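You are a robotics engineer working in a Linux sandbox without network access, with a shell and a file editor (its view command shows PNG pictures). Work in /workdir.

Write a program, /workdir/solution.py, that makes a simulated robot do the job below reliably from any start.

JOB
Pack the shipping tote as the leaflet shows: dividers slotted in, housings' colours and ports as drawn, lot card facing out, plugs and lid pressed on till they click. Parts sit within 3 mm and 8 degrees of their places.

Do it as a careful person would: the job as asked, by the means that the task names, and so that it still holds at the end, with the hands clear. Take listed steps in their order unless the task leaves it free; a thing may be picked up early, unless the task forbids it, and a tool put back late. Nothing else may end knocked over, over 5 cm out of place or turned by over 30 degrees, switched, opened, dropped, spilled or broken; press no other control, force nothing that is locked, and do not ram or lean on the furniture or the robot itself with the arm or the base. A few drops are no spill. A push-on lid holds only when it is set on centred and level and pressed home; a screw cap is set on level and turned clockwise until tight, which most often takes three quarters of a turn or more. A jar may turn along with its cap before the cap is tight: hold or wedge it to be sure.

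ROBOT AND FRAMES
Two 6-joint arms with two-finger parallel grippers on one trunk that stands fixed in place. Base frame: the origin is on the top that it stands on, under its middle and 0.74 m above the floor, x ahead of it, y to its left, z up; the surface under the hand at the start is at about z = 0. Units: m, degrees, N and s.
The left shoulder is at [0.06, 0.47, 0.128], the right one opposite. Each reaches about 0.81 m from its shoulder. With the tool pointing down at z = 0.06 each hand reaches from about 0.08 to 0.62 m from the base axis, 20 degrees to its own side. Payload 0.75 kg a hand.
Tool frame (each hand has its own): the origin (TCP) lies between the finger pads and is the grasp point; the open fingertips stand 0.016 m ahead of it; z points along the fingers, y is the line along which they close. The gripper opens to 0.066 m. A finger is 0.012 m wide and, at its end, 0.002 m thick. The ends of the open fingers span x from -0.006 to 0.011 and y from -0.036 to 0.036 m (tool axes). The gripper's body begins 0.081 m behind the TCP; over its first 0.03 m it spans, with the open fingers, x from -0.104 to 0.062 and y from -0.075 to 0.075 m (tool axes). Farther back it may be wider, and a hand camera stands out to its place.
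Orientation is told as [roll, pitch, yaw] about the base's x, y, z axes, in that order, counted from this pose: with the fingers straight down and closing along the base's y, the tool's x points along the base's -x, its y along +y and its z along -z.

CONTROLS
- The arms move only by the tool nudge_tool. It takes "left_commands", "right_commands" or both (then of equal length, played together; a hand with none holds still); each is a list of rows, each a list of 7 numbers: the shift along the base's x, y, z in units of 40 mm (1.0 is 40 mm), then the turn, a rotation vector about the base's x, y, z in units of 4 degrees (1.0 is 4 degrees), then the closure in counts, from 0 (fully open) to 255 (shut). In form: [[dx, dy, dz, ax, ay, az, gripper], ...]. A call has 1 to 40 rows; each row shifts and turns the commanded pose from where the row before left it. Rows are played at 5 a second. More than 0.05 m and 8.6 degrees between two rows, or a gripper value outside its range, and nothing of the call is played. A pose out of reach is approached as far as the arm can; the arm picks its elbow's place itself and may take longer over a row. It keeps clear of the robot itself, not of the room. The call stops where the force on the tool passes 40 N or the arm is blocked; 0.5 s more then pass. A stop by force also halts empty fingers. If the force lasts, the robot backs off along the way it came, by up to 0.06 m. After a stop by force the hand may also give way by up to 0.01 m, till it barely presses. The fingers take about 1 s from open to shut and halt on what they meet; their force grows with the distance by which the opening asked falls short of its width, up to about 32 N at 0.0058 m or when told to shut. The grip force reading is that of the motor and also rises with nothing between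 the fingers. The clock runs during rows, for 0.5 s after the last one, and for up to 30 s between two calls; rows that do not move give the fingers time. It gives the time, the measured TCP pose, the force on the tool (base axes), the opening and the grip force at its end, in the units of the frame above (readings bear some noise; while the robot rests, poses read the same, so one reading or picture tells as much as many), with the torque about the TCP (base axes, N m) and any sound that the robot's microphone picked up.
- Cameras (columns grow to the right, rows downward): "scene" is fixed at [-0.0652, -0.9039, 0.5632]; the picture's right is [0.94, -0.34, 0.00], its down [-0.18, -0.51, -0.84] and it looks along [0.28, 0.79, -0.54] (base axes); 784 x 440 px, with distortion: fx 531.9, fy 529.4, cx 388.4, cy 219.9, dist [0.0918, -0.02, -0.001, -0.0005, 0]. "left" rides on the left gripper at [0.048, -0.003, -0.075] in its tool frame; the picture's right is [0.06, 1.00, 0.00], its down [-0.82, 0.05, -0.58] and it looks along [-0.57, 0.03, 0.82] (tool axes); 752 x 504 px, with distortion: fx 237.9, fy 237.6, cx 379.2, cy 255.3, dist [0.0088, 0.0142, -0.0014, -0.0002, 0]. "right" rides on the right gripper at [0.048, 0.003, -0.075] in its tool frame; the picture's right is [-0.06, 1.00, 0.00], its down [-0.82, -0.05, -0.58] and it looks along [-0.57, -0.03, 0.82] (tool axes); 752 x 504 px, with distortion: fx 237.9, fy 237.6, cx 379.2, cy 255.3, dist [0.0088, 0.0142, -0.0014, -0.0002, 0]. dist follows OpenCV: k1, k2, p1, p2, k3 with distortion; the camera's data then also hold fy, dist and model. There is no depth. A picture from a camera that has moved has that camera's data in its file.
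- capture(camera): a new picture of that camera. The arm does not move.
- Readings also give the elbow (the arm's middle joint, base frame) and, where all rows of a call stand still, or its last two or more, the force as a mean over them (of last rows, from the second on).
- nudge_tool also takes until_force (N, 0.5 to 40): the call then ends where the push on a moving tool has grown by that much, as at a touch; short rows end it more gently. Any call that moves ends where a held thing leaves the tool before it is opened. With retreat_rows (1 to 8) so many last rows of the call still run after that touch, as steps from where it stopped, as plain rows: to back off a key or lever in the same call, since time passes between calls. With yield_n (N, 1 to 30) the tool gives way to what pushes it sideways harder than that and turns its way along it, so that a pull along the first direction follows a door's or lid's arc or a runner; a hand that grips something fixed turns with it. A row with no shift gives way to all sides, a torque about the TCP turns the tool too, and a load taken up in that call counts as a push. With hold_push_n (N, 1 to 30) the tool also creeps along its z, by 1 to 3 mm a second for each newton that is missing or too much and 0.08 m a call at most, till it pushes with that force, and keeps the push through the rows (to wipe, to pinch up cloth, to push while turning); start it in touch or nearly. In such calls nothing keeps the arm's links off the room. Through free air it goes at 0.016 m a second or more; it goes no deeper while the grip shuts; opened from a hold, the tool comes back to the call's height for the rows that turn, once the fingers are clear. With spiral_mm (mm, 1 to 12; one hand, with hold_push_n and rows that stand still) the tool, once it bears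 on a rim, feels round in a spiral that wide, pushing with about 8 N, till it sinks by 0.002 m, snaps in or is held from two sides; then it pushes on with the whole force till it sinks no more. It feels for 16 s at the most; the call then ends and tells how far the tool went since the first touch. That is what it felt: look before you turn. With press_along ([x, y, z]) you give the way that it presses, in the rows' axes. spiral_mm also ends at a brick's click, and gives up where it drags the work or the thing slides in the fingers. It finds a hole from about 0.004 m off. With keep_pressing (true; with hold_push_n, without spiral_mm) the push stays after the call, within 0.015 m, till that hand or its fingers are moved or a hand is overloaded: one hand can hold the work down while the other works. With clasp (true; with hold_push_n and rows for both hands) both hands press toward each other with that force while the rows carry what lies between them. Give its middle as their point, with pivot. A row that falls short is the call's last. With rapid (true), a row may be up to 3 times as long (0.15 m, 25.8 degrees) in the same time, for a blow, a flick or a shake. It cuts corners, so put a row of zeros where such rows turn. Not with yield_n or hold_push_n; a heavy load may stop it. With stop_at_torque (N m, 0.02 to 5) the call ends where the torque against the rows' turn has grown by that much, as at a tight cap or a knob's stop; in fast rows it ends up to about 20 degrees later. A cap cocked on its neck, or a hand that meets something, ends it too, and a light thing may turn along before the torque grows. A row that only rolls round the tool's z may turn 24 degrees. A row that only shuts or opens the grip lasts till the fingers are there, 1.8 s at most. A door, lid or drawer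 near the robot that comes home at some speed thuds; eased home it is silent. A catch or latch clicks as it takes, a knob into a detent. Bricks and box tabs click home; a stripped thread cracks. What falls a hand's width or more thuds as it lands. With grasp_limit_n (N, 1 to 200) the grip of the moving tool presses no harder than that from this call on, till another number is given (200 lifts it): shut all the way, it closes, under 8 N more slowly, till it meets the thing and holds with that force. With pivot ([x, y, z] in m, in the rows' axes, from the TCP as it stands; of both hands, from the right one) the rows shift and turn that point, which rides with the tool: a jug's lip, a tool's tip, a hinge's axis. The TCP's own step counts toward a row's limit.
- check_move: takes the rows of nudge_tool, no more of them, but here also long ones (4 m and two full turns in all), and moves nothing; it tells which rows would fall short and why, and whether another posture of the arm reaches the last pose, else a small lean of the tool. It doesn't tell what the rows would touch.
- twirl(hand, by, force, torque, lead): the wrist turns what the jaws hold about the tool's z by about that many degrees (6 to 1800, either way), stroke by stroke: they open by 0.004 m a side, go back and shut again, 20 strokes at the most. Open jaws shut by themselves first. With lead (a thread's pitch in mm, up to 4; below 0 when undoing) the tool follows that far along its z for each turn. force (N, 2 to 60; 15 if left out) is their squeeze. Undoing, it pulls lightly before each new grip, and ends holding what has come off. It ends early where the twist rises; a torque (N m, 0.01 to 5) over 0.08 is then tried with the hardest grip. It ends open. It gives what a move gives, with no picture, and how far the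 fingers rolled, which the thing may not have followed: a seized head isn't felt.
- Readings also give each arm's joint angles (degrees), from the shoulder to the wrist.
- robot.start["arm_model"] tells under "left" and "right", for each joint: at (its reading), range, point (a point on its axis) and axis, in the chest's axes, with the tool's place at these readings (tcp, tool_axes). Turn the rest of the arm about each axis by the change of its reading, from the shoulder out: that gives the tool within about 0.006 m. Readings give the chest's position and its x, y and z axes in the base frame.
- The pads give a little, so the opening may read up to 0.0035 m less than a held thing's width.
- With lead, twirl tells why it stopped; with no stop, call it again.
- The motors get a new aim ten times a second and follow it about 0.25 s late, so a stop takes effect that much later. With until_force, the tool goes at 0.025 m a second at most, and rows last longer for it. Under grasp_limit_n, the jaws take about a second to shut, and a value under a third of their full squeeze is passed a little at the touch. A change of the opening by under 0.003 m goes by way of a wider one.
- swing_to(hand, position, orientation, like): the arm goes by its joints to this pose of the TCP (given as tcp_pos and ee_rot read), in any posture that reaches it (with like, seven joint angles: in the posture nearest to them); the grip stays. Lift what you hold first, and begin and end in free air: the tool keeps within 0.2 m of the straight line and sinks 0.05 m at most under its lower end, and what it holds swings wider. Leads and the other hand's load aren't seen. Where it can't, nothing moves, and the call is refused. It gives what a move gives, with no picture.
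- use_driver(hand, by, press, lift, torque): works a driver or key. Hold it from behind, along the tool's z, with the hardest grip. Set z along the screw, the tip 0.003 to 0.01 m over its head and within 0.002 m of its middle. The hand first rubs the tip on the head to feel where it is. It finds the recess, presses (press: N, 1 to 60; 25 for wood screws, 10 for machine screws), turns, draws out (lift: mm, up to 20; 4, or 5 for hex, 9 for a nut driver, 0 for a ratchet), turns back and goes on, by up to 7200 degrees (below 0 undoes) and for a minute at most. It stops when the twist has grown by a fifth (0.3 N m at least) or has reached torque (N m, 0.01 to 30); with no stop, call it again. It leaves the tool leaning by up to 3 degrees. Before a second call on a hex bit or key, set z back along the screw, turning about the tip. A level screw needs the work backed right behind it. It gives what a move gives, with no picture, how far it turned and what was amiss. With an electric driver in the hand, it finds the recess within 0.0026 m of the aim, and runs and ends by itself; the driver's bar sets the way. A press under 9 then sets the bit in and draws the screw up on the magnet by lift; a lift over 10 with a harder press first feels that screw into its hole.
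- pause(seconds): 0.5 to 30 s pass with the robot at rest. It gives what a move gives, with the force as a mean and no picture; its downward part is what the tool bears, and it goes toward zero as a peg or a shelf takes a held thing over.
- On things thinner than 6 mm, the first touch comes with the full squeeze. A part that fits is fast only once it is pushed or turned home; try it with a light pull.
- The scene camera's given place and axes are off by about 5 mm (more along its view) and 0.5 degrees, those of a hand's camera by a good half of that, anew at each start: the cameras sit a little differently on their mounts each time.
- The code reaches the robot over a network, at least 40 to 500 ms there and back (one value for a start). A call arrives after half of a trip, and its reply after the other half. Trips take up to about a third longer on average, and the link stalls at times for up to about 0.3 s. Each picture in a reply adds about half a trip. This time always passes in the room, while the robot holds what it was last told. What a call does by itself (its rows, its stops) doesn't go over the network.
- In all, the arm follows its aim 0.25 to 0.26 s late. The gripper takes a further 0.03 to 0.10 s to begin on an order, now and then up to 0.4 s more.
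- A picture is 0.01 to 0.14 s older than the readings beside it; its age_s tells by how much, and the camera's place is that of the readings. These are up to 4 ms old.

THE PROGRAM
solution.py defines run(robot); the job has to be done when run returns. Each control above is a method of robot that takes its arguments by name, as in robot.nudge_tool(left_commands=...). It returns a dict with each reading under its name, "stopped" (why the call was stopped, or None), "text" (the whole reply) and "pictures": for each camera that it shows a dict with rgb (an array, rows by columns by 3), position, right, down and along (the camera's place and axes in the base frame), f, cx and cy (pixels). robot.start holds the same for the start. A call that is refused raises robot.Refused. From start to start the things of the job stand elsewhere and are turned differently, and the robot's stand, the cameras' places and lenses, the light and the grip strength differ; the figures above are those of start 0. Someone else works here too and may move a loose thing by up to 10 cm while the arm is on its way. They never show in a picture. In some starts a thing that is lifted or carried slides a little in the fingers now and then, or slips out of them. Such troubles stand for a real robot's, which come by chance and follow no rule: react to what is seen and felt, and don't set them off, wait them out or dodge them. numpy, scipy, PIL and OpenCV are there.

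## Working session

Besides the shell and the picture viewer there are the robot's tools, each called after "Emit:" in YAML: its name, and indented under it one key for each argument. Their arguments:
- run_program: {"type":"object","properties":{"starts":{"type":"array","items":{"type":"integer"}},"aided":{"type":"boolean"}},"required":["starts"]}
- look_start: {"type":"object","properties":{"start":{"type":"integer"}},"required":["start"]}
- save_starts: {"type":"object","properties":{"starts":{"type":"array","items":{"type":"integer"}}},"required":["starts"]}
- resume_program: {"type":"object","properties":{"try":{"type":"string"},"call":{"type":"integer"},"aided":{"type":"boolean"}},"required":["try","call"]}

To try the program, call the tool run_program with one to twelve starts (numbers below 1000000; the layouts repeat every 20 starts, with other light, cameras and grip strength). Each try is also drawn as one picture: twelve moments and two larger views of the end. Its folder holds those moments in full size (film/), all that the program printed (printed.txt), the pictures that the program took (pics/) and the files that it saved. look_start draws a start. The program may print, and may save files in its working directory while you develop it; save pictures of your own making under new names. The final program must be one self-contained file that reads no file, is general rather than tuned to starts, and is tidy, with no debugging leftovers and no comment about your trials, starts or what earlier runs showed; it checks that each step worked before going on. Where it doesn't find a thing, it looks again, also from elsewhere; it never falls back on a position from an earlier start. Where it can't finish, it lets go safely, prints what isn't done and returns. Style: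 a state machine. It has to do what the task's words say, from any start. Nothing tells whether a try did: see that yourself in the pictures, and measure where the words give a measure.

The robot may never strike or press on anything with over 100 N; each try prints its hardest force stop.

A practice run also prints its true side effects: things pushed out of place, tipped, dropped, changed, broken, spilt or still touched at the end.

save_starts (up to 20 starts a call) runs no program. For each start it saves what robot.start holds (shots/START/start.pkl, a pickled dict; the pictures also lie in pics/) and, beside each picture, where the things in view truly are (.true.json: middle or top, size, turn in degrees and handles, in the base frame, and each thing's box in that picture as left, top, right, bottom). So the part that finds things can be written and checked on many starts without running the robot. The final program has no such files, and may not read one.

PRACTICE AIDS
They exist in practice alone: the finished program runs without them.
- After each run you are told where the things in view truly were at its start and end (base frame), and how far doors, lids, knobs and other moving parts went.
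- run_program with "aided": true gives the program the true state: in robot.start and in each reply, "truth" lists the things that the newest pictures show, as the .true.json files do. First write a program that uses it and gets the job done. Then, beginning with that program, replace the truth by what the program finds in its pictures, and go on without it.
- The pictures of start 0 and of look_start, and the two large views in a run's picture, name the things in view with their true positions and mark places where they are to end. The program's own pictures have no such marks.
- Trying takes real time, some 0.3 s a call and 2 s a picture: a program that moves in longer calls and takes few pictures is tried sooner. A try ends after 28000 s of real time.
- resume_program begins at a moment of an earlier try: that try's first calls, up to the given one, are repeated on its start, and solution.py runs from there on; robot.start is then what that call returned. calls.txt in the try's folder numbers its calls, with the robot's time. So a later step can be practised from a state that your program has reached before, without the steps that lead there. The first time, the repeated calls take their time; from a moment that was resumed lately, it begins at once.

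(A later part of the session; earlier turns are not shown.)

```bash
cd /workdir && sed -n 250,351p src/20_shapes.py && sed -n 1,62p src/30_vision.py
```

```text
def plug():
    solids = [Drum(4, (0, 6)), Drum(7.5, (6, 8.5)), Drum(6.75, (8.5, 21))]
    outline = {"inner": RED, "not_outer": RED}
    edges = [circle(0, 21, 6.75, inner=RED, painted=True), circle(0, 8.2, 7.5, **outline),
             circle(0, 6.2, 7.5, -UP, **outline), circle(0, 0.2, 3.9, -UP, **outline),
             solids[0].flanks(RED), solids[2].flanks(RED)]
    nips = [Grip(shift(z=19 * MM), 13.5 * MM, 1.5 * MM), Grip(shift(z=3 * MM), 8 * MM, 1.5 * MM),
            Grip(shift(z=10.5 * MM) @ turn_x(90 * DEG), 21 * MM, -MM)]
    return Shape("plug", RED, Block((-6, 6), (-6, 6), (4, 21)), np.concatenate(edges), solids,
                 [Grip(shift(z=15.5 * MM), 13.5 * MM, 4 * MM)], 12,
                 (np.eye(4), turn_y(93 * DEG), turn_y(np.pi)), axle=(0, 1, 0), nips=nips)


def lid():
    body = Block((-116, 116), (-68, 68), (7, 10))
    handle, skirt = Block((-35, 35), (-9, 9), (10, 27)), Block((-111, 111), (-63, 63), (0, 7))
    return Shape("lid", BLUE, body, body.edges(BLUE), [body, handle, skirt],
                 [Grip(shift(z=20 * MM), 18 * MM, 5 * MM)], 2, axle=(1, 0, 0))


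def tote():
    body = Block((-116, 116), (-68, 68), (0, 50))
    holder = Block((-36, 36), (-85.8, -68), (0, 20))
    walls = [Block((112 * s, 116 * s), (-68, 68), (0, 50)) for s in (1, -1)]
    walls += [Block((-116, 116), (64 * s, 68 * s), (0, 50)) for s in (1, -1)]
    holder_edges = holder.edges(YELLOW)
    top_rim = (holder_edges["at"][:, 1] < -0.07) & (holder_edges["at"][:, 2] > 0.0195)
    edges = [body.edges(NEUTRAL), holder_edges[top_rim],
             Block((-112.4, 112.4), (-64.35, 64.35), (9, 50)).mouth(),
             Block((-30.9, 30.9), (-82.1, -78.3), (2, 20)).mouth()]
    foam = Block((-112, 112), (-64, 64), (0, 9))
    return Shape("tote", NEUTRAL, body, np.concatenate(edges), walls + [holder, foam])


def obstacle(name, body, colour=ANY):
    return Shape(name, colour, body, body.edges(colour), [body])


PORT = np.array([-13, 0, 22]) * MM
TOTE, PLUG, LID = tote(), plug(), lid()
LONG_DIVIDER = plate("long divider", (222, 3, 32), notches((-38, 38), (19, 29)),
                     (0, -60, 60), (24, 55, 80))
SHORT_DIVIDER = plate("short divider", (126, 3, 32), notches([0], (3, 13)), (19, -19), (15, 45))
GREEN_BAND = Mark(np.array([0, -1.0, 0]), patch((-24, 24), (-1, -1), (27, 39)),
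                  patch((-24, 24), (-1, -1), (0, 16)), GREEN)
CARD = plate("lot card", (60, 2, 40), GREEN_BAND, (0, -17, 17), [18], 3.5, WHITE | GREEN, 1)
PURPLE_HOUSING = housing("purple housing", PURPLE)
ORANGE_HOUSING = housing("orange housing", ORANGE)
PARTS = (LONG_DIVIDER, SHORT_DIVIDER, CARD, PURPLE_HOUSING, ORANGE_HOUSING, PLUG, LID)
GUIDES = [obstacle("guide", Block((x - 4, x + 4), (y - 4, y + 4), (9, 41)))
          for x, y in [*product((-38, 38), (-63, 63)), (-111, 0), (111, 0)]]
LEAFLET = obstacle("leaflet", Block((0, 2), (-210, 210), (0, 300)), WHITE)
LEAFLET_LEAN = turn_y(30 * DEG)
WALL = obstacle("wall behind the leaflet", Block((210, 500), (-1000, 1000), (0, 1000)))

FINGERTIP = np.array([3.2, 0, 16]) * MM


def finger_edges(opening):
    """The straight parts of the fingers' outlines, in tool axes."""
    parts = []
    for s in (1, -1):
        for start, end, side in (((8, 0, 16), (-0.5, 0, 16), (0, -s, 0)),
                                 ((-2.7, 0.4, 11), (-24.2, 6.47, -48), (0, -s, 0)),
                                 ((9.5, 3.2, 13), (15.34, 15.94, -16), (1, 0, 0))):
            ends = (np.array([start, end]) * MM + (0, opening / 2, 0)) * (1, s, 1)
            parts.append(line(*ends, -UP, side, inner=DARK, lighter=-1, painted=True))
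    return np.concatenate(parts)


def finger_hulls(opening):
    """Convex sets of points that enclose the fingers, in tool axes."""
    wedge = list(product((-1.5, 9), (0, 2), [16])) + list(product((-28, 23), (5, 33), [-55]))
    knuckle = [(x, y, z) for y in (4, 26) for x, z in
               ((30, -44), (31, -60), (20, -75), (0, -90), (-30, -90), (-30, -55))]
    return [(np.array(hull) * MM + (0, opening / 2, 0)) * (1, s, 1)
            for hull in (wedge, knuckle) for s in (1, -1)]


def finger_points(opening):
    """Points on the fingers' skin, in tool axes."""
    back = np.r_[0:20:4, 20:40:5, 40:75:10]
    rim = [np.c_[x, y, 16 - back] for x in (-2.5 - 0.35 * back, 4 - 0.08 * back, 9 + 0.2 * back)
           for y in (0.1 * back, np.minimum(2 + 0.44 * back, 26))]
    return np.vstack([(np.vstack(rim) * MM + (0, opening / 2, 0)) * (1, s, 1) for s in (1, -1)])


def finger_solids(opening):
    """Steps that enclose both fingers, in tool axes."""
    half = opening / 2 / MM
    return [Block((-3 - 0.35 * back, 9 + 0.2 * back), (-wide, wide), (16 - back, 16 - front))
            for front, back in ((0, 10), (10, 22), (22, 40), (40, 97))
            for wide in [half + min(2 + 0.44 * back, 26)]]


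HAND_SOLIDS = [Block((-44, 24), (-75, 75), (-111, -81)), Block((24, 62), (-15, 15), (-98, -70)),
               Block((-125, -44), (-24, 24), (-158, -95)),
               Block((-48, 28), (-32, 32), (-225, -111))]
HAND_POINTS = np.vstack([solid.skeleton(0.03) for solid in HAND_SOLIDS])

# -------------------------------------------------------------------- vision

OPPONENT = np.float32([[0.3, 0.59, 0.11], [0.7, -0.7, 0], [0.35, 0.35, -0.7]]).T


@dataclass
class Fit:
    """A shape found in a picture, with the share and number of edge points that agree.

    Weakest is that share among the points that place it along its worst axis.
    """
    pose: np.ndarray
    covariance: np.ndarray
    share: float = 0.0
    count: int = 0
    weakest: float = 0.0

    def good(self, share=0.55, count=12):
        return self.share >= share and self.count >= count and self.weakest >= 0.7 * share


def rectangle(points):
    """The pose, length and width of the smallest rectangle on the table under points."""
    (x, y), sides, angle = cv2.minAreaRect(np.float32(points[:, :2] / MM))
    yaw = (angle + 90 * (sides[1] > sides[0])) * DEG
    return standing(x * MM, y * MM, yaw), max(sides) * MM, min(sides) * MM


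class View:
    """A picture of a hand camera, with its colours classed and the camera's pose."""
    SHAPE_DOUBT = 0.5 * MM

    def __init__(self, picture, pose, table_colour=None):
        self.focal = np.array([picture["f"], picture.get("fy", picture["f"])])
        self.centre = np.array([picture["cx"], picture["cy"]])
        self.distortion = np.array(picture.get("dist", np.zeros(5)), float)
        self.pose = pose
        rgb = np.asarray(picture["rgb"], np.float32)
        self.size = np.array(rgb.shape[1::-1])
        self.free = np.ones(rgb.shape[:2], np.uint8)
        self.blue = rgb[..., 2]
        self.image = cv2.GaussianBlur(rgb, (0, 0), 0.6) @ OPPONENT
        self.table_colour = (125, 143, 117) if table_colour is None else table_colour
        self.classes = self._classify(cv2.GaussianBlur(rgb, (0, 0), 0.9) + 4)

    def _classify(self, rgb):
        """Colour classes as bits, with the table's green as the white balance."""
        red, blue = np.log(rgb[..., 0] / rgb[..., 1]), np.log(rgb[..., 2] / rgb[..., 1])
        table = (abs(red + 0.15) < 0.1) & (abs(blue + 0.22) < 0.11) & (rgb[..., 1] > 70)
        if table.mean() > 0.03:
            self.table_colour = np.median(rgb[table][::7], axis=0)
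        red -= np.log(self.table_colour[0] / self.table_colour[1]) + 0.15
        blue -= np.log(self.table_colour[2] / self.table_colour[1]) + 0.22
        light = rgb.max(axis=2) / self.table_colour[1]
        lit = light > 0.22
        table = (red + blue < -0.24) & (abs(red + 0.15) < 0.15) & (blue < -0.1) & lit
        neutral = ((abs(red) < 0.19) & (abs(blue + 0.04) < 0.21) | ~lit) & ~table
        tests = {
            TABLE: table,
            NEUTRAL: neutral,
            WHITE: neutral & (red - blue > 0.06) & (light > 0.5),
            RED: (red > 0.4) & (blue < 0.02) & (blue > -0.2 - 0.3 * red) & lit,
```

```bash
cd /workdir && cat src/85_surveyor.py src/90_packer.py
```

```text
# ----------------------------------------------------------------- surveying

class Surveyor:
    """Takes the hand cameras round the table to find things."""
    SPOTS = ((0.1, -0.24), (0.27, -0.36), (0.45, -0.38), (0.36, -0.14),
             (0.16, 0.05), (0.42, 0.08), (0.25, 0.33), (0.48, 0.38))

    def __init__(self, scene, planner):
        self.scene, self.planner = scene, planner

    def place_cameras(self):
        """Draws the hands back and finds where the cameras sit on them."""
        for arm in reversed(self.scene.arms):
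            arm.move(shift(0.27 - arm.tool[0, 3], 0, max(0.24 - arm.tool[2, 3], 0)) @ arm.tool, 0.2)
            for lean, y in ((25, 0.38), (35, 0.3), (10, 0.45), (0, 0.25)):
                pose = standing(0.3, y * np.sign(arm.shoulder[1]), 0, 0.22) @ turn_y(lean * DEG)
                arm.follow([arm.posture(pose @ DOWNWARD)])
                if self.scene.calibrate_camera(arm):
                    break

    def find_leaflet(self):
        arm, guess = self.scene.arms[0], standing(0.5, -0.04) @ LEAFLET_LEAN
        for y, elevation in ((0.0, 42), (0.08, 55), (-0.05, 50)):
            pose = viewpoint((0.52, y, 0.06), -8 * DEG, elevation * DEG, 0.38)
            if self.planner.view_from(arm, [pose]):
                doubt = self.scene.calibration.doubt(arm.name, arm.q, guess)
                leaflet = leaflet_in(self.scene.look(arm), guess, doubt)
                if leaflet:
                    self.scene.leaflet = leaflet
                    return
        raise Trouble("the leaflet's stand is not in sight")

    def nearer_first(self, spot):
        return sorted(self.scene.arms, key=lambda arm: length(arm.shoulder[:2] - spot[:2]))

    def views_of(self, spot, elevations=(80, 70, 60, 50), turn=0.0, distance=0.33):
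        """A picture of a spot from each hand that can get one, the free or nearer one first."""
        for arm in sorted(self.nearer_first(spot), key=lambda arm: bool(arm.held)):
            poses = [viewpoint((*spot[:2], 0), azimuth + turn, elevation * DEG, distance)
                     for elevation in elevations for azimuth in (0, bearing(arm, spot))]
            if self.planner.view_from(arm, poses):
                yield arm, self.scene.look(arm)

    def views_round(self, spot):
        yield from self.views_of(spot, distance=0.22)
        yield from self.views_of(spot, (60, 50, 68), distance=0.22)
        yield from self.views_of(spot, (40, 30), distance=0.3)

    def find_tote(self):
        spots = [(0.28, 0.05), (0.35, 0.04), (0.2, 0.05), (0.28, -0.06), (0.28, 0.16)]
        known = self.scene.tote is not None
        for elevations, spot in product(((85, 75, 65, 55), (50, 40)),
                                        [self.scene.tote[:2, 3]] + spots if known else spots):
            for arm, view in self.views_of(spot, elevations, distance=0.36):
                if known and self.scene.follow_tote(arm, view) or self.scene.find_tote(arm, view):
                    return
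        raise Trouble("the tote is not in sight")

    def calibrate_arms(self):
        """Each hand looks at the tote from several sides, to learn its arm's errors."""
        looks = ((0, 70, 0.3), (0, 62, 0.19), (35, 80, 0.23), (-40, 75, 0.21), (80, 85, 0.19),
                 (0, 45, 0.27), (25, 50, 0.25), (-25, 50, 0.25), (0, 55, 0.36), (0, 35, 0.3))
        for arm in self.scene.arms:
            learnt = 0
            for turn, elevation, distance in looks:
                middle = apply(self.scene.tote, (0, 0, 0.04))
                azimuth = bearing(arm, middle) + turn * DEG * np.sign(arm.shoulder[1])
                pose = viewpoint(middle, azimuth, elevation * DEG, distance)
                if learnt < 5 and self.planner.view_from(arm, [pose], room=0.03):
                    learnt += self.scene.track_tote(arm, self.scene.look(arm), least=0.75)
            if learnt < 3:
                raise Trouble("the tote is not where it was")
            if arm is self.scene.arms[0]:
                self.find_leaflet()

    def look_at(self, spot, **angles):
        for arm, view in islice(self.views_of(spot, **angles), 1):
            self.scene.track_tote(arm, view, least=0.8)
            self.scene.notice_wood(view)
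            self.scene.notice(view)

    def survey(self):
        for spot in self.SPOTS:
            self.look_at(spot)

    def known(self, shape):
        return [thing for thing in self.scene.loose if thing.shape is shape and not thing.unsure]

    def _leads(self, shape):
        """Where something was seen that might be a part of this shape, the likeliest first."""
        last = self.scene.lost_at.get(shape, self.scene.tote[:3, 3])
        spots = [spot for shapes, spot in self.scene.leads if shape in shapes
                 and all(thing.distance(spot) > 0.015 for thing in self.scene.loose)]
        return ([thing.middle for thing in self.scene.loose if thing.shape is shape]
                + sorted(spots, key=lambda spot: length(spot - last)))

    def examine(self, shape, spot, radius):
        """Seeks a part that lies anyhow near a spot, from three sides; tells if it is there."""
        views, sightings = [], []
        distance = 0.2 + shape.body.half[0] / 2
        sides = (0, 85), (50, 62), (-50, 62), (0, 55), (0, 72), (90, 70), (-90, 70)
        for turn, elevation in sides:
            angles = (elevation,), turn * DEG, distance + 0.05 * (not sightings)
            for arm, view in islice(self.views_of(spot, *angles), int(len(sightings) < 3)):
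                self.scene.track_tote(arm, view, least=0.8)
                rest = self.scene.unexplained(view, shape.colour)
                pixels = rest.patch_near(shape.colour, spot, radius)
                if pixels is not None:
                    views.append(view)
                    sightings.append((rest, pixels))
                    spot, radius = view.locate(pixels.mean(0), 0.025)[0], 0.045
        thing = posed(shape, sightings, self.scene.obstacles()) if len(sightings) > 1 else None
        if thing is not None:
            self.scene.remember(faced(views, thing))
        return thing is not None

    def read_mark(self, thing):
        """Looks at an unsure thing from either side, to see which way its mark faces."""
        sides = [np.arctan2(*(sign * thing.pose[1::-1, 1])) for sign in (1, -1)]
        for side, arm in product(sides, self.nearer_first(thing.middle)):
            poses = [viewpoint(thing.middle, side + turn * DEG, elevation * DEG, 0.2)
                     for elevation in (55, 65) for turn in (0, 30, -30)]
            if thing.unsure and self.planner.view_from(arm, poses):
                view = self.scene.look(arm)
                fit = best_match(view, thing, on_table(thing.pose, 3, 3), self.scene.wood_solids())
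                if fit.good(0.7):
                    thing = faced([view], Thing(thing.shape, fit.pose))
                    self.scene.remember(thing)

    def examine_anew(self, shape, spot):
        for thing in list(self.scene.loose):
            if thing.shape is shape and thing.distance(spot) < 5 * MM:
                self.scene.lose(thing)
        self.examine(shape, spot, 0.05)

    def examine_tote(self, shape):
        return self.examine(shape, self.scene.tote[:3, 3], 0.15)

    def search(self, shape):
        """Follows up leads and goes over the table, from ever new angles, till it finds a part."""
        def look(spot):
            self.look_at(spot, **angles)
            for thing in [thing for thing in self.scene.loose if thing.shape is shape]:
                if not self.known(shape):
                    self.read_mark(thing)

        rounds = ((4, {"distance": 0.26 + shape.body.half[0] / 2}),
                  (8, {"elevations": (55, 65, 45), "distance": 0.24}),
                  (16, {"elevations": (65, 75, 55), "turn": 40 * DEG, "distance": 0.28}))
        for most, angles in rounds:
            self._visit(shape, look, islice(self._new_leads(shape), most))
            self._visit(shape, lambda spot: self.examine_anew(shape, spot),
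                        islice(self._new_leads(shape), most // 2))
            self._visit(shape, look, self.SPOTS)
        if not self.known(shape):
            self.examine_tote(shape)
        return bool(self.known(shape))

    def _new_leads(self, shape):
        """Each time the likeliest lead that is not near an earlier one."""
        seen = []
        while spots := [spot for spot in self._leads(shape)
                        if all(length((old - spot)[:2]) > 0.04 for old in seen)]:
            seen.append(spots[0])
            yield spots[0]

    def _visit(self, shape, look, spots):
        for spot in spots:
            if not self.known(shape):
                look(spot)


# ------------------------------------------------------------------- packing

class State(Enum):
    PREPARE = auto()
    CHOOSE = auto()
    PICK = auto()
    DRAG = auto()
    REVIEW = auto()
    CARRY = auto()
    HAND_OVER = auto()
    INSERT = auto()
    SET_DOWN = auto()
    CHECK = auto()
    INSPECT = auto()
    RECOVER = auto()
    LEAVE = auto()
    DONE = auto()


class Packer:
    """The state machine. Each state is a method that returns the next state."""
    PATIENCE = 20

    def __init__(self, robot):
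        self.scene = Scene(robot)
        self.planner = Planner(self.scene)
        self.surveyor = Surveyor(self.scene, self.planner)
        self.handler = Handler(self.scene, self.planner)
        self.prepared = self.inspected = False
        self.part = self.place = self.leg = None
        self.attempts = self.most = 0

    def run(self):
        state = State.PREPARE
        while state is not State.DONE:
            try:
                state = getattr(self, state.name.lower())()
            except Trouble as trouble:
                print(f"{state.name.lower()}: {trouble}")
                self.attempts += 1
                if state is not State.LEAVE and self.attempts < self.PATIENCE:
                    state = State.RECOVER
                else:
                    state = State.LEAVE if self.attempts < self.PATIENCE + 4 else State.DONE
        missing = [place.shape.name for place in chain(*STEPS) if place not in self.scene.filled]
        print("Not done: " + ", ".join(missing) if missing else "The tote is packed.")

    @property
    def target(self):
        return self.place.target(self.scene.tote)

    def prepare(self):
        self.surveyor.place_cameras()
        self.surveyor.find_leaflet()
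        self.surveyor.find_tote()
        self.surveyor.calibrate_arms()
        self.surveyor.survey()
        self.prepared = True
        return State.CHOOSE

    def due(self):
        """The empty places of the first step that is not done."""
        steps = ([place for place in step if place not in self.scene.filled] for step in STEPS)
        return next(filter(None, steps), [])

    def choose(self):
        """Takes the easiest part and place of those that are due."""
        places = self.due()
        if not places or self.attempts >= self.PATIENCE:
            return State.LEAVE
        shape = places[0].shape
        if shape is LID and not self.inspected:
            return State.INSPECT
        if not self.surveyor.search(shape):
            print(f"No {shape.name} is to be found.")
            return State.LEAVE
        options = []
        for part in self.surveyor.known(shape):
            picks = self.planner.picks(part, 15 if part.upright else 5)
            for place in places:
                leg = self.planner.onto(part, picks, place.target(self.scene.tote))
                ease = (not leg.in_place, leg.cost) if leg else (True, np.inf)
                in_the_way = self.scene.in_tote(part) and self.attempts < self.PATIENCE / 2
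                options.append(((not in_the_way, *ease), part, picks, place))
        options.sort(key=lambda option: option[0])
        self.attempts += 1
        first = [option for option in options if option[0][0] == options[0][0][0]]
        for _, self.part, picks, self.place in first:
            self.leg = self.planner.plan(self.part, picks, self.target)
            if self.leg:
                return State.PICK
        _, self.part, _, self.place = options[0]
        self.leg = self.planner.fish_out(self.part) or self.planner.drag(self.part)
        if self.leg is None:
            return State.REVIEW
        return State.DRAG if self.leg.slides else State.PICK

    def drag(self):
        self.handler.drag(self.part, self.leg)
        return State.REVIEW

    def review(self):
        """Looks closely at a part that could not be taken, and at the tote if that is near."""
        for arm in self.scene.arms:
            self.planner.withdraw(arm)
        if self.scene.in_tote(self.part):
            self.scene.calibration.tote_touched()
            self.surveyor.find_tote()
        self.surveyor.examine_anew(self.part.shape, self.part.middle)
        return State.CHOOSE

    def onward(self):
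        if self.leg.final:
            return State.INSERT
        return State.HAND_OVER if self.leg.taker else State.SET_DOWN

    def pick(self):
        if self.handler.pick(self.part, self.leg):
            return self.onward()
        self.planner.withdraw(self.leg.arm)
        plain = self.part.upright and not self.scene.in_tote(self.part)
        return State.CHOOSE if plain else State.REVIEW

    def hold(self):
        """A leg that begins with the grasp in which the part is held now."""
        leg = self.leg if self.leg.arm.held else self.leg.taker
        held = leg.arm.held.pose
        return Leg(leg.arm, leg.shape, leg.grip, inverse(held), 0.0, leg.arm.tool @ held)

    def carry(self):
        """Plans anew for a part that is in the hand."""
        leg = (self.place in self.due() and self.planner.plan(self.part, [self.hold()], self.target)
               or self.planner.put_aside(self.part, self.hold()))
        if leg is None:
            return State.LEAVE
        self.leg = leg
        return self.onward()

    def hand_over(self):
        self.handler.hand_over(self.leg)
        return State.CARRY

    def insert(self):
        self.handler.insert(self.leg, self.place)
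        return State.CHECK

    def set_down(self):
        fished = self.scene.in_tote(self.part, 0)
        self.part = self.handler.set_down(self.leg)
        return State.REVIEW if fished else State.CHOOSE

    def sits(self, place, view):
        """Whether a picture shows a part in its place.

        The card may lean in its holder, which only its top edge tells, seen from above.
        """
        thing, room = Thing(place.shape, place.pose), (4 if place.carrier else 2.7) * MM
        wanted, card = thing.corners, place.shape is CARD
        aside = abs(unit(apply(inverse(self.scene.tote @ place.pose), view.eye))[1])
        if card and aside > 0.6 or not self.handler.measure_packed(view, thing):
            return False
        off = thing.corners - wanted
        if card:
            off = off[wanted[:, 2] > wanted[:, 2].mean()]
        if length(off.mean(0)) > room or length(off).max() > 1.5 * room:
            return False
        self.scene.filled[place] = thing
        return True

    def verify(self, places, views=()):
        """Looks at packed parts, if need be from all sides; seeks those that are not in place."""
        doubtful = list(places)
        for place in places:
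            spot = apply(self.scene.tote, place.pose[:3, 3])
            views = chain(views, self.surveyor.views_round(spot))
            while place in doubtful and (sight := next(views, None)):
                if self.scene.follow_tote(*sight):
                    doubtful = [other for other in doubtful if not self.sits(other, sight[1])]
            views = ()
        for place in doubtful:
            if place.carrier not in doubtful:
                print(f"The {place.shape.name} is not in its place.")
                del self.scene.filled[place]
                if place.shape is CARD:
                    # It may only lean in its holder, so it is first sought there.
                    self.scene.remember(Thing(CARD, place.target(self.scene.tote)))
                else:
                    self.surveyor.examine_tote(place.shape)
        return not doubtful

    def check(self):
        """Looks at the part just packed, and at those that packing it may have upset."""
        arm, place, filled = self.leg.arm, self.place, self.scene.filled
        filled[place] = Thing(place.shape, place.pose)
        arm.grip(WIDEST)
        beside = CARD_PLACE if place.shape is LID else place.carrier
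        packed = self.verify([place] + [beside] * bool(beside), [(arm, self.scene.look(arm))])
        if packed and len(filled) > self.most:
            self.most, self.attempts = len(filled), 0
        return State.CHOOSE

    def inspect(self):
        """Looks over all that is in the tote, before the lid hides it."""
        self.inspected = self.verify([p for p in self.scene.filled if p is not CARD_PLACE])
        return State.CHOOSE

    def recover(self):
        """Frees the hands and finds out what they hold and where things are now."""
        dropped = [arm.held.within(arm.tool) for arm in self.scene.arms if arm.lost_load]
        for arm in self.scene.arms:
            if arm.lost_load:
                arm.held = None
                arm.grip(0)
            elif arm.held and arm.burdened:
                self.handler.unburden(arm)
            self.planner.withdraw(arm)
        if not self.prepared:
            return State.PREPARE
        self.scene.calibration.tote_touched()
        self.surveyor.find_tote()
        for thing in dropped:
            self.scene.lose(thing)
            if not self.surveyor.examine(thing.shape, thing.middle, 0.13):
                self.surveyor.examine_tote(thing.shape)
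        if not any(arm.held for arm in self.scene.arms):
            return State.CHOOSE
        if self.place.carrier in self.scene.filled:
            self.verify([self.place.carrier])
        return State.CARRY

    def leave(self):
        """Lets go of whatever is held and takes both hands clear."""
        for arm in self.scene.arms:
            leg = arm.held and self.planner.put_aside(self.part, self.hold())
            if leg and self.attempts < self.PATIENCE + 2:
                self.handler.set_down(leg)
            elif arm.held:
                self.handler.abandon(arm)
            self.planner.withdraw(arm)
        for arm in self.scene.arms:
            self.planner.park(arm)
        return State.DONE


def run(robot):
    Packer(robot).run()
```

```bash
cd /workdir && cat src/88_handler.py
```

```text
# ------------------------------------------------------------------ handling

@dataclass(eq=False)
class Place:
    """A part's pose in the tote, how far above that it first may touch, and its push.

    A divider passes the rim turned by its skew, which gives both its ends room. A housing
    goes in with a lean away from the wall, which gives the finger room; it is a plug's carrier.
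    """
    shape: Shape
    pose: np.ndarray
    entry: float
    push: float
    clicks: bool = False
    skew: float = 0.0
    lean: float = 0.0
    carrier: "Place" = None

    def target(self, tote):
        return tote @ self.pose @ turn_x(self.lean)


PURPLE_ROW, ORANGE_ROW = (
    [Place(shape, shift(x, side * 0.033, 0.004), 0.005, 3, lean=side * 2.5 * DEG)
     for x in (-0.076, 0.0, 0.076)] for shape, side in ((PURPLE_HOUSING, 1), (ORANGE_HOUSING, -1)))
PLUG_PLACES = [Place(PLUG, carrier.pose @ shift(*PORT - PLUG_STEM * UP), 0.006, 13, clicks=True,
                     carrier=carrier) for carrier in PURPLE_ROW + ORANGE_ROW]
CARD_PLACE = Place(CARD, shift(0, -0.0802, 0.008), 0.012, 4)
STEPS = (
    [Place(LONG_DIVIDER, shift(z=0.009), 0.032, 6, skew=14 * DEG)],
    [Place(SHORT_DIVIDER, standing(x, 0, 90 * DEG, 0.009), 0.032, 6, skew=22 * DEG)
     for x in (-0.038, 0.038)],
    PURPLE_ROW,
    ORANGE_ROW,
    PLUG_PLACES,
    [CARD_PLACE],
    [Place(LID, shift(z=0.043), 0.007, 22, clicks=True)],
)


def squared(pose, grip):
    """A part's pose in tool axes, once the pads have centred and squared it."""
    between = pose @ grip.frame
    axis = between[:3, 1] * np.sign(between[1, 1])
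    return shift(y=-between[1, 3]) @ turned_about(pose, between[:3, 3], np.cross(axis, (0, 1, 0)))


def nearest_alike(shape, pose, wanted):
    return min(shape.alike(pose), key=lambda alike: length(difference(alike, wanted)[3:]))


class Handler:
    """Picks parts up, carries them and sets them in, measuring before each touch."""

    def __init__(self, scene, planner):
        self.scene, self.planner = scene, planner

    def measure(self, arm, view, part, mm):
        """Fits a loose part anew; tells if it is still there, and turned as it was."""
        inside = inverse(self.scene.tote) @ part.pose
        if self.scene.in_tote(part) and self.scene.track_tote(arm, view):
            part.pose = self.scene.tote @ inside
            # A plug in a gap shows too little of itself, so the tote tells where it is.
            if part.shape is PLUG and self.scene.in_tote(part, 0) and part.middle[2] < 0.026:
                return view.share((part.corners + part.middle) / 2, RED) > 0.1
        settled = part.corners[:, 2].min() < 3 * MM and abs(part.pose[2, :3]).max() > 0.995
        lean = 0.3 if settled else 3
        doubt = (on_table(part.pose, mm, mm, 0.5 if settled or part.upright else 1.5, lean)
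                 + self.scene.calibration.doubt(arm.name, arm.q, part.pose))
        screens = [solid for solid in self.scene.obstacles(but=part)
                   if nearby([solid], part.middle, 0.1)]
        fit = resting_match(view, part, doubt, screens)
        shown = contrast(view, Thing(part.shape, fit.pose))
        marked = shown is None or shown > (FAINT if part.shape.twins == 1 else -FAINT)
        if marked and (fit.good() or fit.good(0.42, 36)):
            part.pose = fit.pose
            return True
        self.scene.lose(part)
        self.scene.notice(view)
        return False

    def measure_held(self, arm, viewer, view):
        """Fits a held part, which may have slid in the fingers; tells if it fits."""
        held, into = arm.held.within(arm.tool), adjoint(inverse(arm.held.pose) @ shift(*FINGERTIP))
        doubt = arm.held.doubt + into @ spread(0.15, 0.2) @ into.T
        if viewer is not arm:
            doubt = doubt + spread(0.6, 0.3)
        edge_on = held.shape.colour & WHITE and abs(apply(inverse(held.pose), view.eye)[1]) < 0.02
        unseen = np.array([1, 0, 1, 0, 1, 0]) * (0.99 if edge_on else 0)
        screens = self.scene.tote_solids() + self.scene.screens(viewer, loads=False)
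        fit = match(view, held, doubt * np.outer(1 - unseen, 1 - unseen), screens, search=False)
        if not (fit.good(0.9) or edge_on):
            slid = doubt + into @ spread((6, 0.3, 4), (0.5, 10, 0.5)) @ into.T
            other = best_match(view, held, slid, screens)
            fit = other if other.share + other.weakest > fit.share + fit.weakest + 0.25 else fit
        if fit.good():
            arm.held.pose = inverse(arm.tool) @ fit.pose
            arm.held.doubt = fit.covariance + doubt * np.outer(unseen, unseen)
        return fit.good()

    def measure_packed(self, view, thing, mm=1.0, degrees=1.5):
        """Fits a part in the tote anew; tells if it fits."""
        screens = [] if thing.shape is LID else self.scene.tote_solids(but=thing)
        others = [arm.held.within(arm.tool) for arm in self.scene.arms if arm.held]
        others += filter(self.scene.in_tote, self.scene.loose)
        screens += [solid for other in others for solid in other.solids]
        fit = resting_match(view, thing.within(self.scene.tote), spread(mm, degrees), screens)
        if fit.good():
            thing.pose = inverse(self.scene.tote) @ fit.pose
        return fit.good()

    def room(self, pose, width, part=None):
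        near = nearby(self.scene.obstacles(but=part), pose[:3, 3], 0.15)
        return room_for_fingers(pose, width, near)

    def opening(self, pose, width, least, part=None):
        """As wide as there is room for at a pose, up to 8 mm on either side of a part."""
        return min(width + 2 * np.clip(self.room(pose, width, part), least, 8 * MM), WIDEST)

    def take(self, arm, part, grip):
        """Shuts the fingers on a part; tells if they hold it."""
        in_hand = squared(inverse(arm.tool) @ part.pose, grip)
        opened = arm.asked_opening
        arm.grip(0)
        nips = part.shape.nips
        widths = [nip.width for nip in nips] if any(grip is nip for nip in nips) else [grip.width]
        if not max(min(widths) - 0.004, min(widths) / 4) < arm.opening < max(widths) + 0.002:
            arm.mishaps.append(arm.q)
            arm.grip(opened)
            return False
        into = adjoint(inverse(in_hand) @ shift(*FINGERTIP))
        doubt = into @ spread((1 + part.shape.body.half[0] * 10, 0.5, 0.7), (1, 1.5, 1)) @ into.T
        arm.held = Load(part.shape, in_hand, doubt=doubt, width=arm.opening)
        return True

    def hover(self, arm, pose, height=HOVER):
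        if not self.planner.travel(arm, raised(pose, height)):
            arm.mishaps.append(arm.posture(pose))
            raise Trouble(f"there is no way for the {arm.name} hand")

    def reach(self, part, leg):
        """Takes the fingers down to a part; gives the view from above, or None if they fail.

        Into the tote they go along their own length, which keeps their tips off the walls.
        """
        arm, width, tight = leg.arm, leg.grip.width, self.scene.in_tote(part)

        def goal(back=0.0):
            pose = part.levelled @ leg.grasp
            return pose @ shift(z=-1.3 * back) if tight else raised(pose, back)

        part.pose = leg.source
        self.hover(arm, goal())
        view = self.scene.look(arm)
        if not self.measure(arm, view, part, 3):
            return None
        if length(difference(part.pose, leg.source)[:3]) > 0.012:
            return None
        least = (1.8 if tight else 3) * MM
        arm.asked_opening = width if leg.slides else self.opening(goal(), width, least, part)
        arm.move(goal(0.024))
        if not self.measure(arm, self.scene.look(arm), part, 1):
            return None
        if arm.force[2] > 10 or self.room(goal(), width, part) < -MM:
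            arm.mishaps.append(arm.q)
            return None
        arm.settle(goal(0.02), across=1.2 * MM, height=6 * MM, tries=3)
        for back in (0.009, 0.0) if tight else (0.0,):
            arm.move(goal(back), 0.04)
            arm.settle(goal(back), FINGERTIP, across=(1 if tight else 1.5) * MM, height=MM, tries=3)
        if leg.slides or part.flat:
            arm.touch_down(4 * MM)
            arm.bear(1.5, 2 * MM)
        else:
            arm.touch_down(arm.tool[2, 3] - goal()[2, 3] - 0.5 * MM)
        return view

    def pick(self, part, leg):
        """Grips a part and lifts it; tells if it has it, and nothing else with it."""
        arm, before = leg.arm, self.reach(part, leg)
        if not (before and self.take(arm, part, leg.grip)):
            return False
        self.scene.forget(part)
        leg.source = part.pose
        if leg.in_place:
            return True
        if part.on_edge:
            # A plate that leans would jam in its slot, so its top is first brought over its foot.
            overhang = np.clip(part.pose[2, 1], -0.14, 0.14) * (leg.grip.frame[2, 3] - 5 * MM)
            arm.settle(shift(*overhang * part.pose[:3, 1]) @ part.levelled @ leg.grasp, FINGERTIP,
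                       across=1.5 * MM, height=3 * MM, tries=3)
        gripped = arm.tool
        arm.move(raised(gripped, HOVER), 0.08)
        if part.on_edge and (arm.burdened or wood_has_moved(before, self.scene.look(arm))):
            arm.move(gripped, 0.04)
            self.release(arm)
            self.scene.remember(part)
        return bool(arm.held)

    def drag(self, part, leg):
        if self.reach(part, leg):
            leg.arm.wipe(leg.target[:3, 3] - leg.source[:3, 3], 2.5)
            part.pose = leg.arm.tool @ inverse(leg.grasp)

    def hand_over(self, leg):
        """Holds a part out, and has the other hand take it."""
        giver, taker, grasp = leg.arm, leg.taker.arm, leg.taker.grasp

        def goal(back):
            return giver.tool @ giver.held.pose @ grasp @ shift(z=-back)

        if not self.planner.travel(giver, leg.target @ leg.grasp):
            raise Trouble("there is no way to the other hand")
        self.measure_held(giver, giver, self.scene.look(giver))
        if not self.planner.travel(taker, goal(0.06), alone=False):
            raise Trouble("the other hand cannot get at the part")
        giver.held.doubt = giver.held.doubt + spread(2, 0.7)
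        taker.asked_opening = leg.taker.grip.width + 0.016
        for back in (0.03, 0.0):
            if not self.measure_held(giver, taker, self.scene.look(taker)):
                giver.grip(0)
            taker.move(goal(back), 0.04)
            taker.settle(goal(back), across=1.2 * MM, height=1.2 * MM, tries=4)
        if not self.take(taker, giver.held.within(giver.tool), leg.taker.grip):
            taker.move(goal(0.06))
            raise Trouble("the other hand did not get hold of the part")
        giver.held = None
        giver.grip(giver.opening + 0.016)
        giver.move(giver.tool @ shift(z=-0.06))

    def observe(self, arm, target):
        """Brings the other hand to where it sees a held part from the side; tells if it could."""
        height, slants = 0.075, ((35, 0.25), (35, 0.3), (25, 0.35))
        if arm.held.shape is LID:
            height, slants = 0.005, ((41, 0.32), (35, 0.36), (28, 0.4))
        viewer, subject = self.scene.other(arm), np.r_[target[:2, 3], height]
        azimuths = bearing(viewer, subject) + np.array([0, 20, -20, 40, -40, 60, -60]) * DEG
        poses = [viewpoint(subject, azimuth, elevation * DEG, distance)
                 for (elevation, distance), azimuth in product(slants, azimuths)
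                 if abs(np.sin(azimuth - heading(target))) > 0.5]
        return self.planner.view_from(viewer, poses, alone=False, room=0.03)

    def read_card(self, arm):
        """Turns a held card until the other hand sees its print, and then back."""
        viewer, straight = self.scene.other(arm), arm.q
        for turns in range(3):
            view = self.scene.look(viewer)
            if self.measure_held(arm, viewer, view):
                card = faced([view], arm.held.within(arm.tool))
                arm.held.pose = inverse(arm.tool) @ card.pose
                if (contrast(view, card) or 0) > PLAIN:
                    if not turns or self.planner.go(arm, straight):
                        return
            self.planner.present(arm, view.eye)
        raise Trouble("the lot card's print cannot be made out")

    def sight(self, arm, viewers, place):
        """Measures the tote and the held part in the same pictures; tells if the tote is seen."""
        seen = []
        for viewer in viewers:
            view = self.scene.look(viewer)
            hidden = viewer is arm and place.shape is LID
            tracked = len(viewers) == 1 if hidden else self.scene.follow_tote(viewer, view)
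            if place.carrier:
                housing = self.scene.filled[place.carrier]
                self.measure_packed(view, housing, (0.7, 0.7, 0.2), (0.3, 0.3, 1))
                # The port mirrors the plug's red, which would spoil the plug's outline.
                view.cover(apply(self.scene.tote @ housing.pose, PORT + 5 * MM * compass(12)), 2)
            seen.append((tracked, self.measure_held(arm, viewer, view)))
        tote_seen, part_seen = np.any(seen, axis=0)
        if not part_seen:
            arm.grip(0)
        return tote_seen

    def goal(self, leg, place):
        """The tool's pose when the held part is seated."""
        target = place.target(self.scene.tote)
        if place.carrier:
            housing = self.scene.filled[place.carrier].within(self.scene.tote)
            target[:2, 3] = apply(housing.pose, PORT)[:2]
        target = nearest_alike(place.shape, target, leg.target)
        if length(difference(target, leg.target)[:3]) > 0.02:
            raise Trouble("the tote has moved")
        return self.holding(leg, target)

    @staticmethod
    def holding(leg, pose):
        """The tool's pose when the held part has this one."""
        if length(as_step(leg.arm.held.pose @ leg.grasp)[3:]) > 9 * DEG:
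            raise Trouble(f"the {leg.shape.name} has turned in the fingers")
        return pose @ inverse(leg.arm.held.pose)

    def insert(self, leg, place):
        """Lines the held part up over its place, seats it and lets go."""
        arm, viewers = leg.arm, [leg.arm]
        if leg.in_place:
            if not place.clicks:
                arm.settle(self.goal(leg, place), FINGERTIP, height=3 * MM)
            if not place.clicks or self.snap(arm, place, 2 * MM, feel=True):
                return self.release(arm)
            arm.move(raised(arm.tool, HOVER), 0.08)
        self.hover(arm, self.goal(leg, place), HOVER + 0.01)
        if place.shape.colour & (WHITE | BLUE) and self.observe(arm, leg.target):
            viewers.insert(0, self.scene.other(arm))
            if place.shape is CARD:
                self.read_card(arm)
        for attempt in range(4):
            if not self.sight(arm, viewers, place):
                arm.mishaps.append(arm.q)
                raise Trouble("the tote is not where it was")
            lift = place.entry + (0.016 if place.skew else 0.007)
            arm.move(raised(self.goal(leg, place), lift), 0.06)
            if self.sight(arm, viewers, place) or attempt:
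                if place.skew:
                    self.pass_rim(arm, raised(self.goal(leg, place), place.entry), place.skew)
                    self.sight(arm, viewers, place)
                if self.seat(arm, self.goal(leg, place), place, feel=attempt > 1):
                    return self.release(arm)
            arm.move(raised(self.goal(leg, place), HOVER), 0.06)
        raise Trouble(f"the {place.shape.name} does not go in")

    def pass_rim(self, arm, goal, skew):
        """Takes a divider, turned aside, down between the walls to just above a pose."""
        foot = arm.held.pose[:3, 3]
        self.scene.calibration.tote_touched()
        arm.settle(arm.undipped(raised(goal, 0.007), 0.007), foot, 1.2 * MM, 2.5 * MM)
        straight = arm.q[5]
        arm.roll_to(self.planner.freer_roll(arm, skew))
        for aim in (5.5, 7, 7):
            height = -arm.miss(goal, foot)[2]
            if height > 7.5 * MM:
                arm.dip(max(height - aim * MM, MM))
        arm.roll_to(straight)

    def seat(self, arm, goal, place, feel):
        """Dips the part into its place, feeling round if asked to; tells if it is home."""
        foot, clicks = arm.held.pose[:3, 3], arm.clicks

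        def height():
            return -arm.miss(goal, foot)[2]

        def home():
            return height() < 0.4 * place.entry and length(arm.miss(goal, foot)[:2]) < 6 * MM

        def entered():
            return height() < place.entry - 2.5 * MM

        def blocked():
            return arm.touches if place.skew or place.clicks else arm.force[2] > 6

        self.scene.calibration.tote_touched()
        arm.settle(arm.undipped(raised(goal, place.entry), 3.5 * MM), foot, twist=0.5 * DEG)
        for _ in range(3):
            if not (entered() or blocked()):
                arm.dip(min(height() - place.entry + 3.5 * MM, 6 * MM))
        if place.clicks:
            return arm.clicks > clicks or self.snap(arm, place, height(), feel)
        if place.lean and (entered() or not blocked()):
            arm.push(place.push, foot, height())
        elif entered() and not (place.skew and blocked()):
            arm.press(place.push, height())
        if feel and not (place.skew or home()):
            arm.press(6, height(), spiral_mm=3)
        return home()

    @staticmethod
    def snap(arm, place, depth, feel):
        """Pushes a part down, if need be harder or feeling round; tells if it clicked."""
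        clicks = arm.clicks
        for newtons in (place.push, place.push + 8):
            if arm.clicks == clicks:
                arm.push(newtons, arm.held.pose[:3, 3], depth)
        if feel and arm.clicks == clicks:
            arm.press(place.push + 2, depth, spiral_mm=3)
        return arm.clicks > clicks

    def unburden(self, arm):
        """Lowers and lets go of a part that has brought the tote up with it."""
        for _ in range(12):
            if arm.moment < 0.5 * arm.FRICTION:
                arm.dip(6 * MM)
        self.release(arm)

    def abandon(self, arm):
        """Lowers a part, wherever it is, until it rests on something, and lets go."""
        for _ in range(8):
            if not arm.touches:
                height = arm.held.within(arm.tool).corners[:, 2].min()
                arm.bear(3, min(height, 0.07))
        self.release(arm)

    def release(self, arm):
        least, arm.held = (1.6 if arm.held.shape is CARD else 3) * MM, None
        arm.grip(self.opening(arm.tool, arm.opening, least))
        arm.move(raised(arm.tool, HOVER), 0.08)

    def set_down(self, leg):
        """Stands the held part on the table, and gives it as it stands there."""
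        arm = leg.arm
        self.hover(arm, self.holding(leg, leg.target))
        self.measure_held(arm, arm, self.scene.look(arm))
        goal, foot = self.holding(leg, leg.target), arm.held.pose[:3, 3]
        arm.move(raised(goal, 0.005), 0.06)
        for _ in range(4):
            height = -arm.miss(goal, foot)[2]
            if height > 0.7 * MM:
                arm.dip(height)
        part = arm.held.within(arm.tool)
        self.release(arm)
        self.scene.remember(part)
        return part
```

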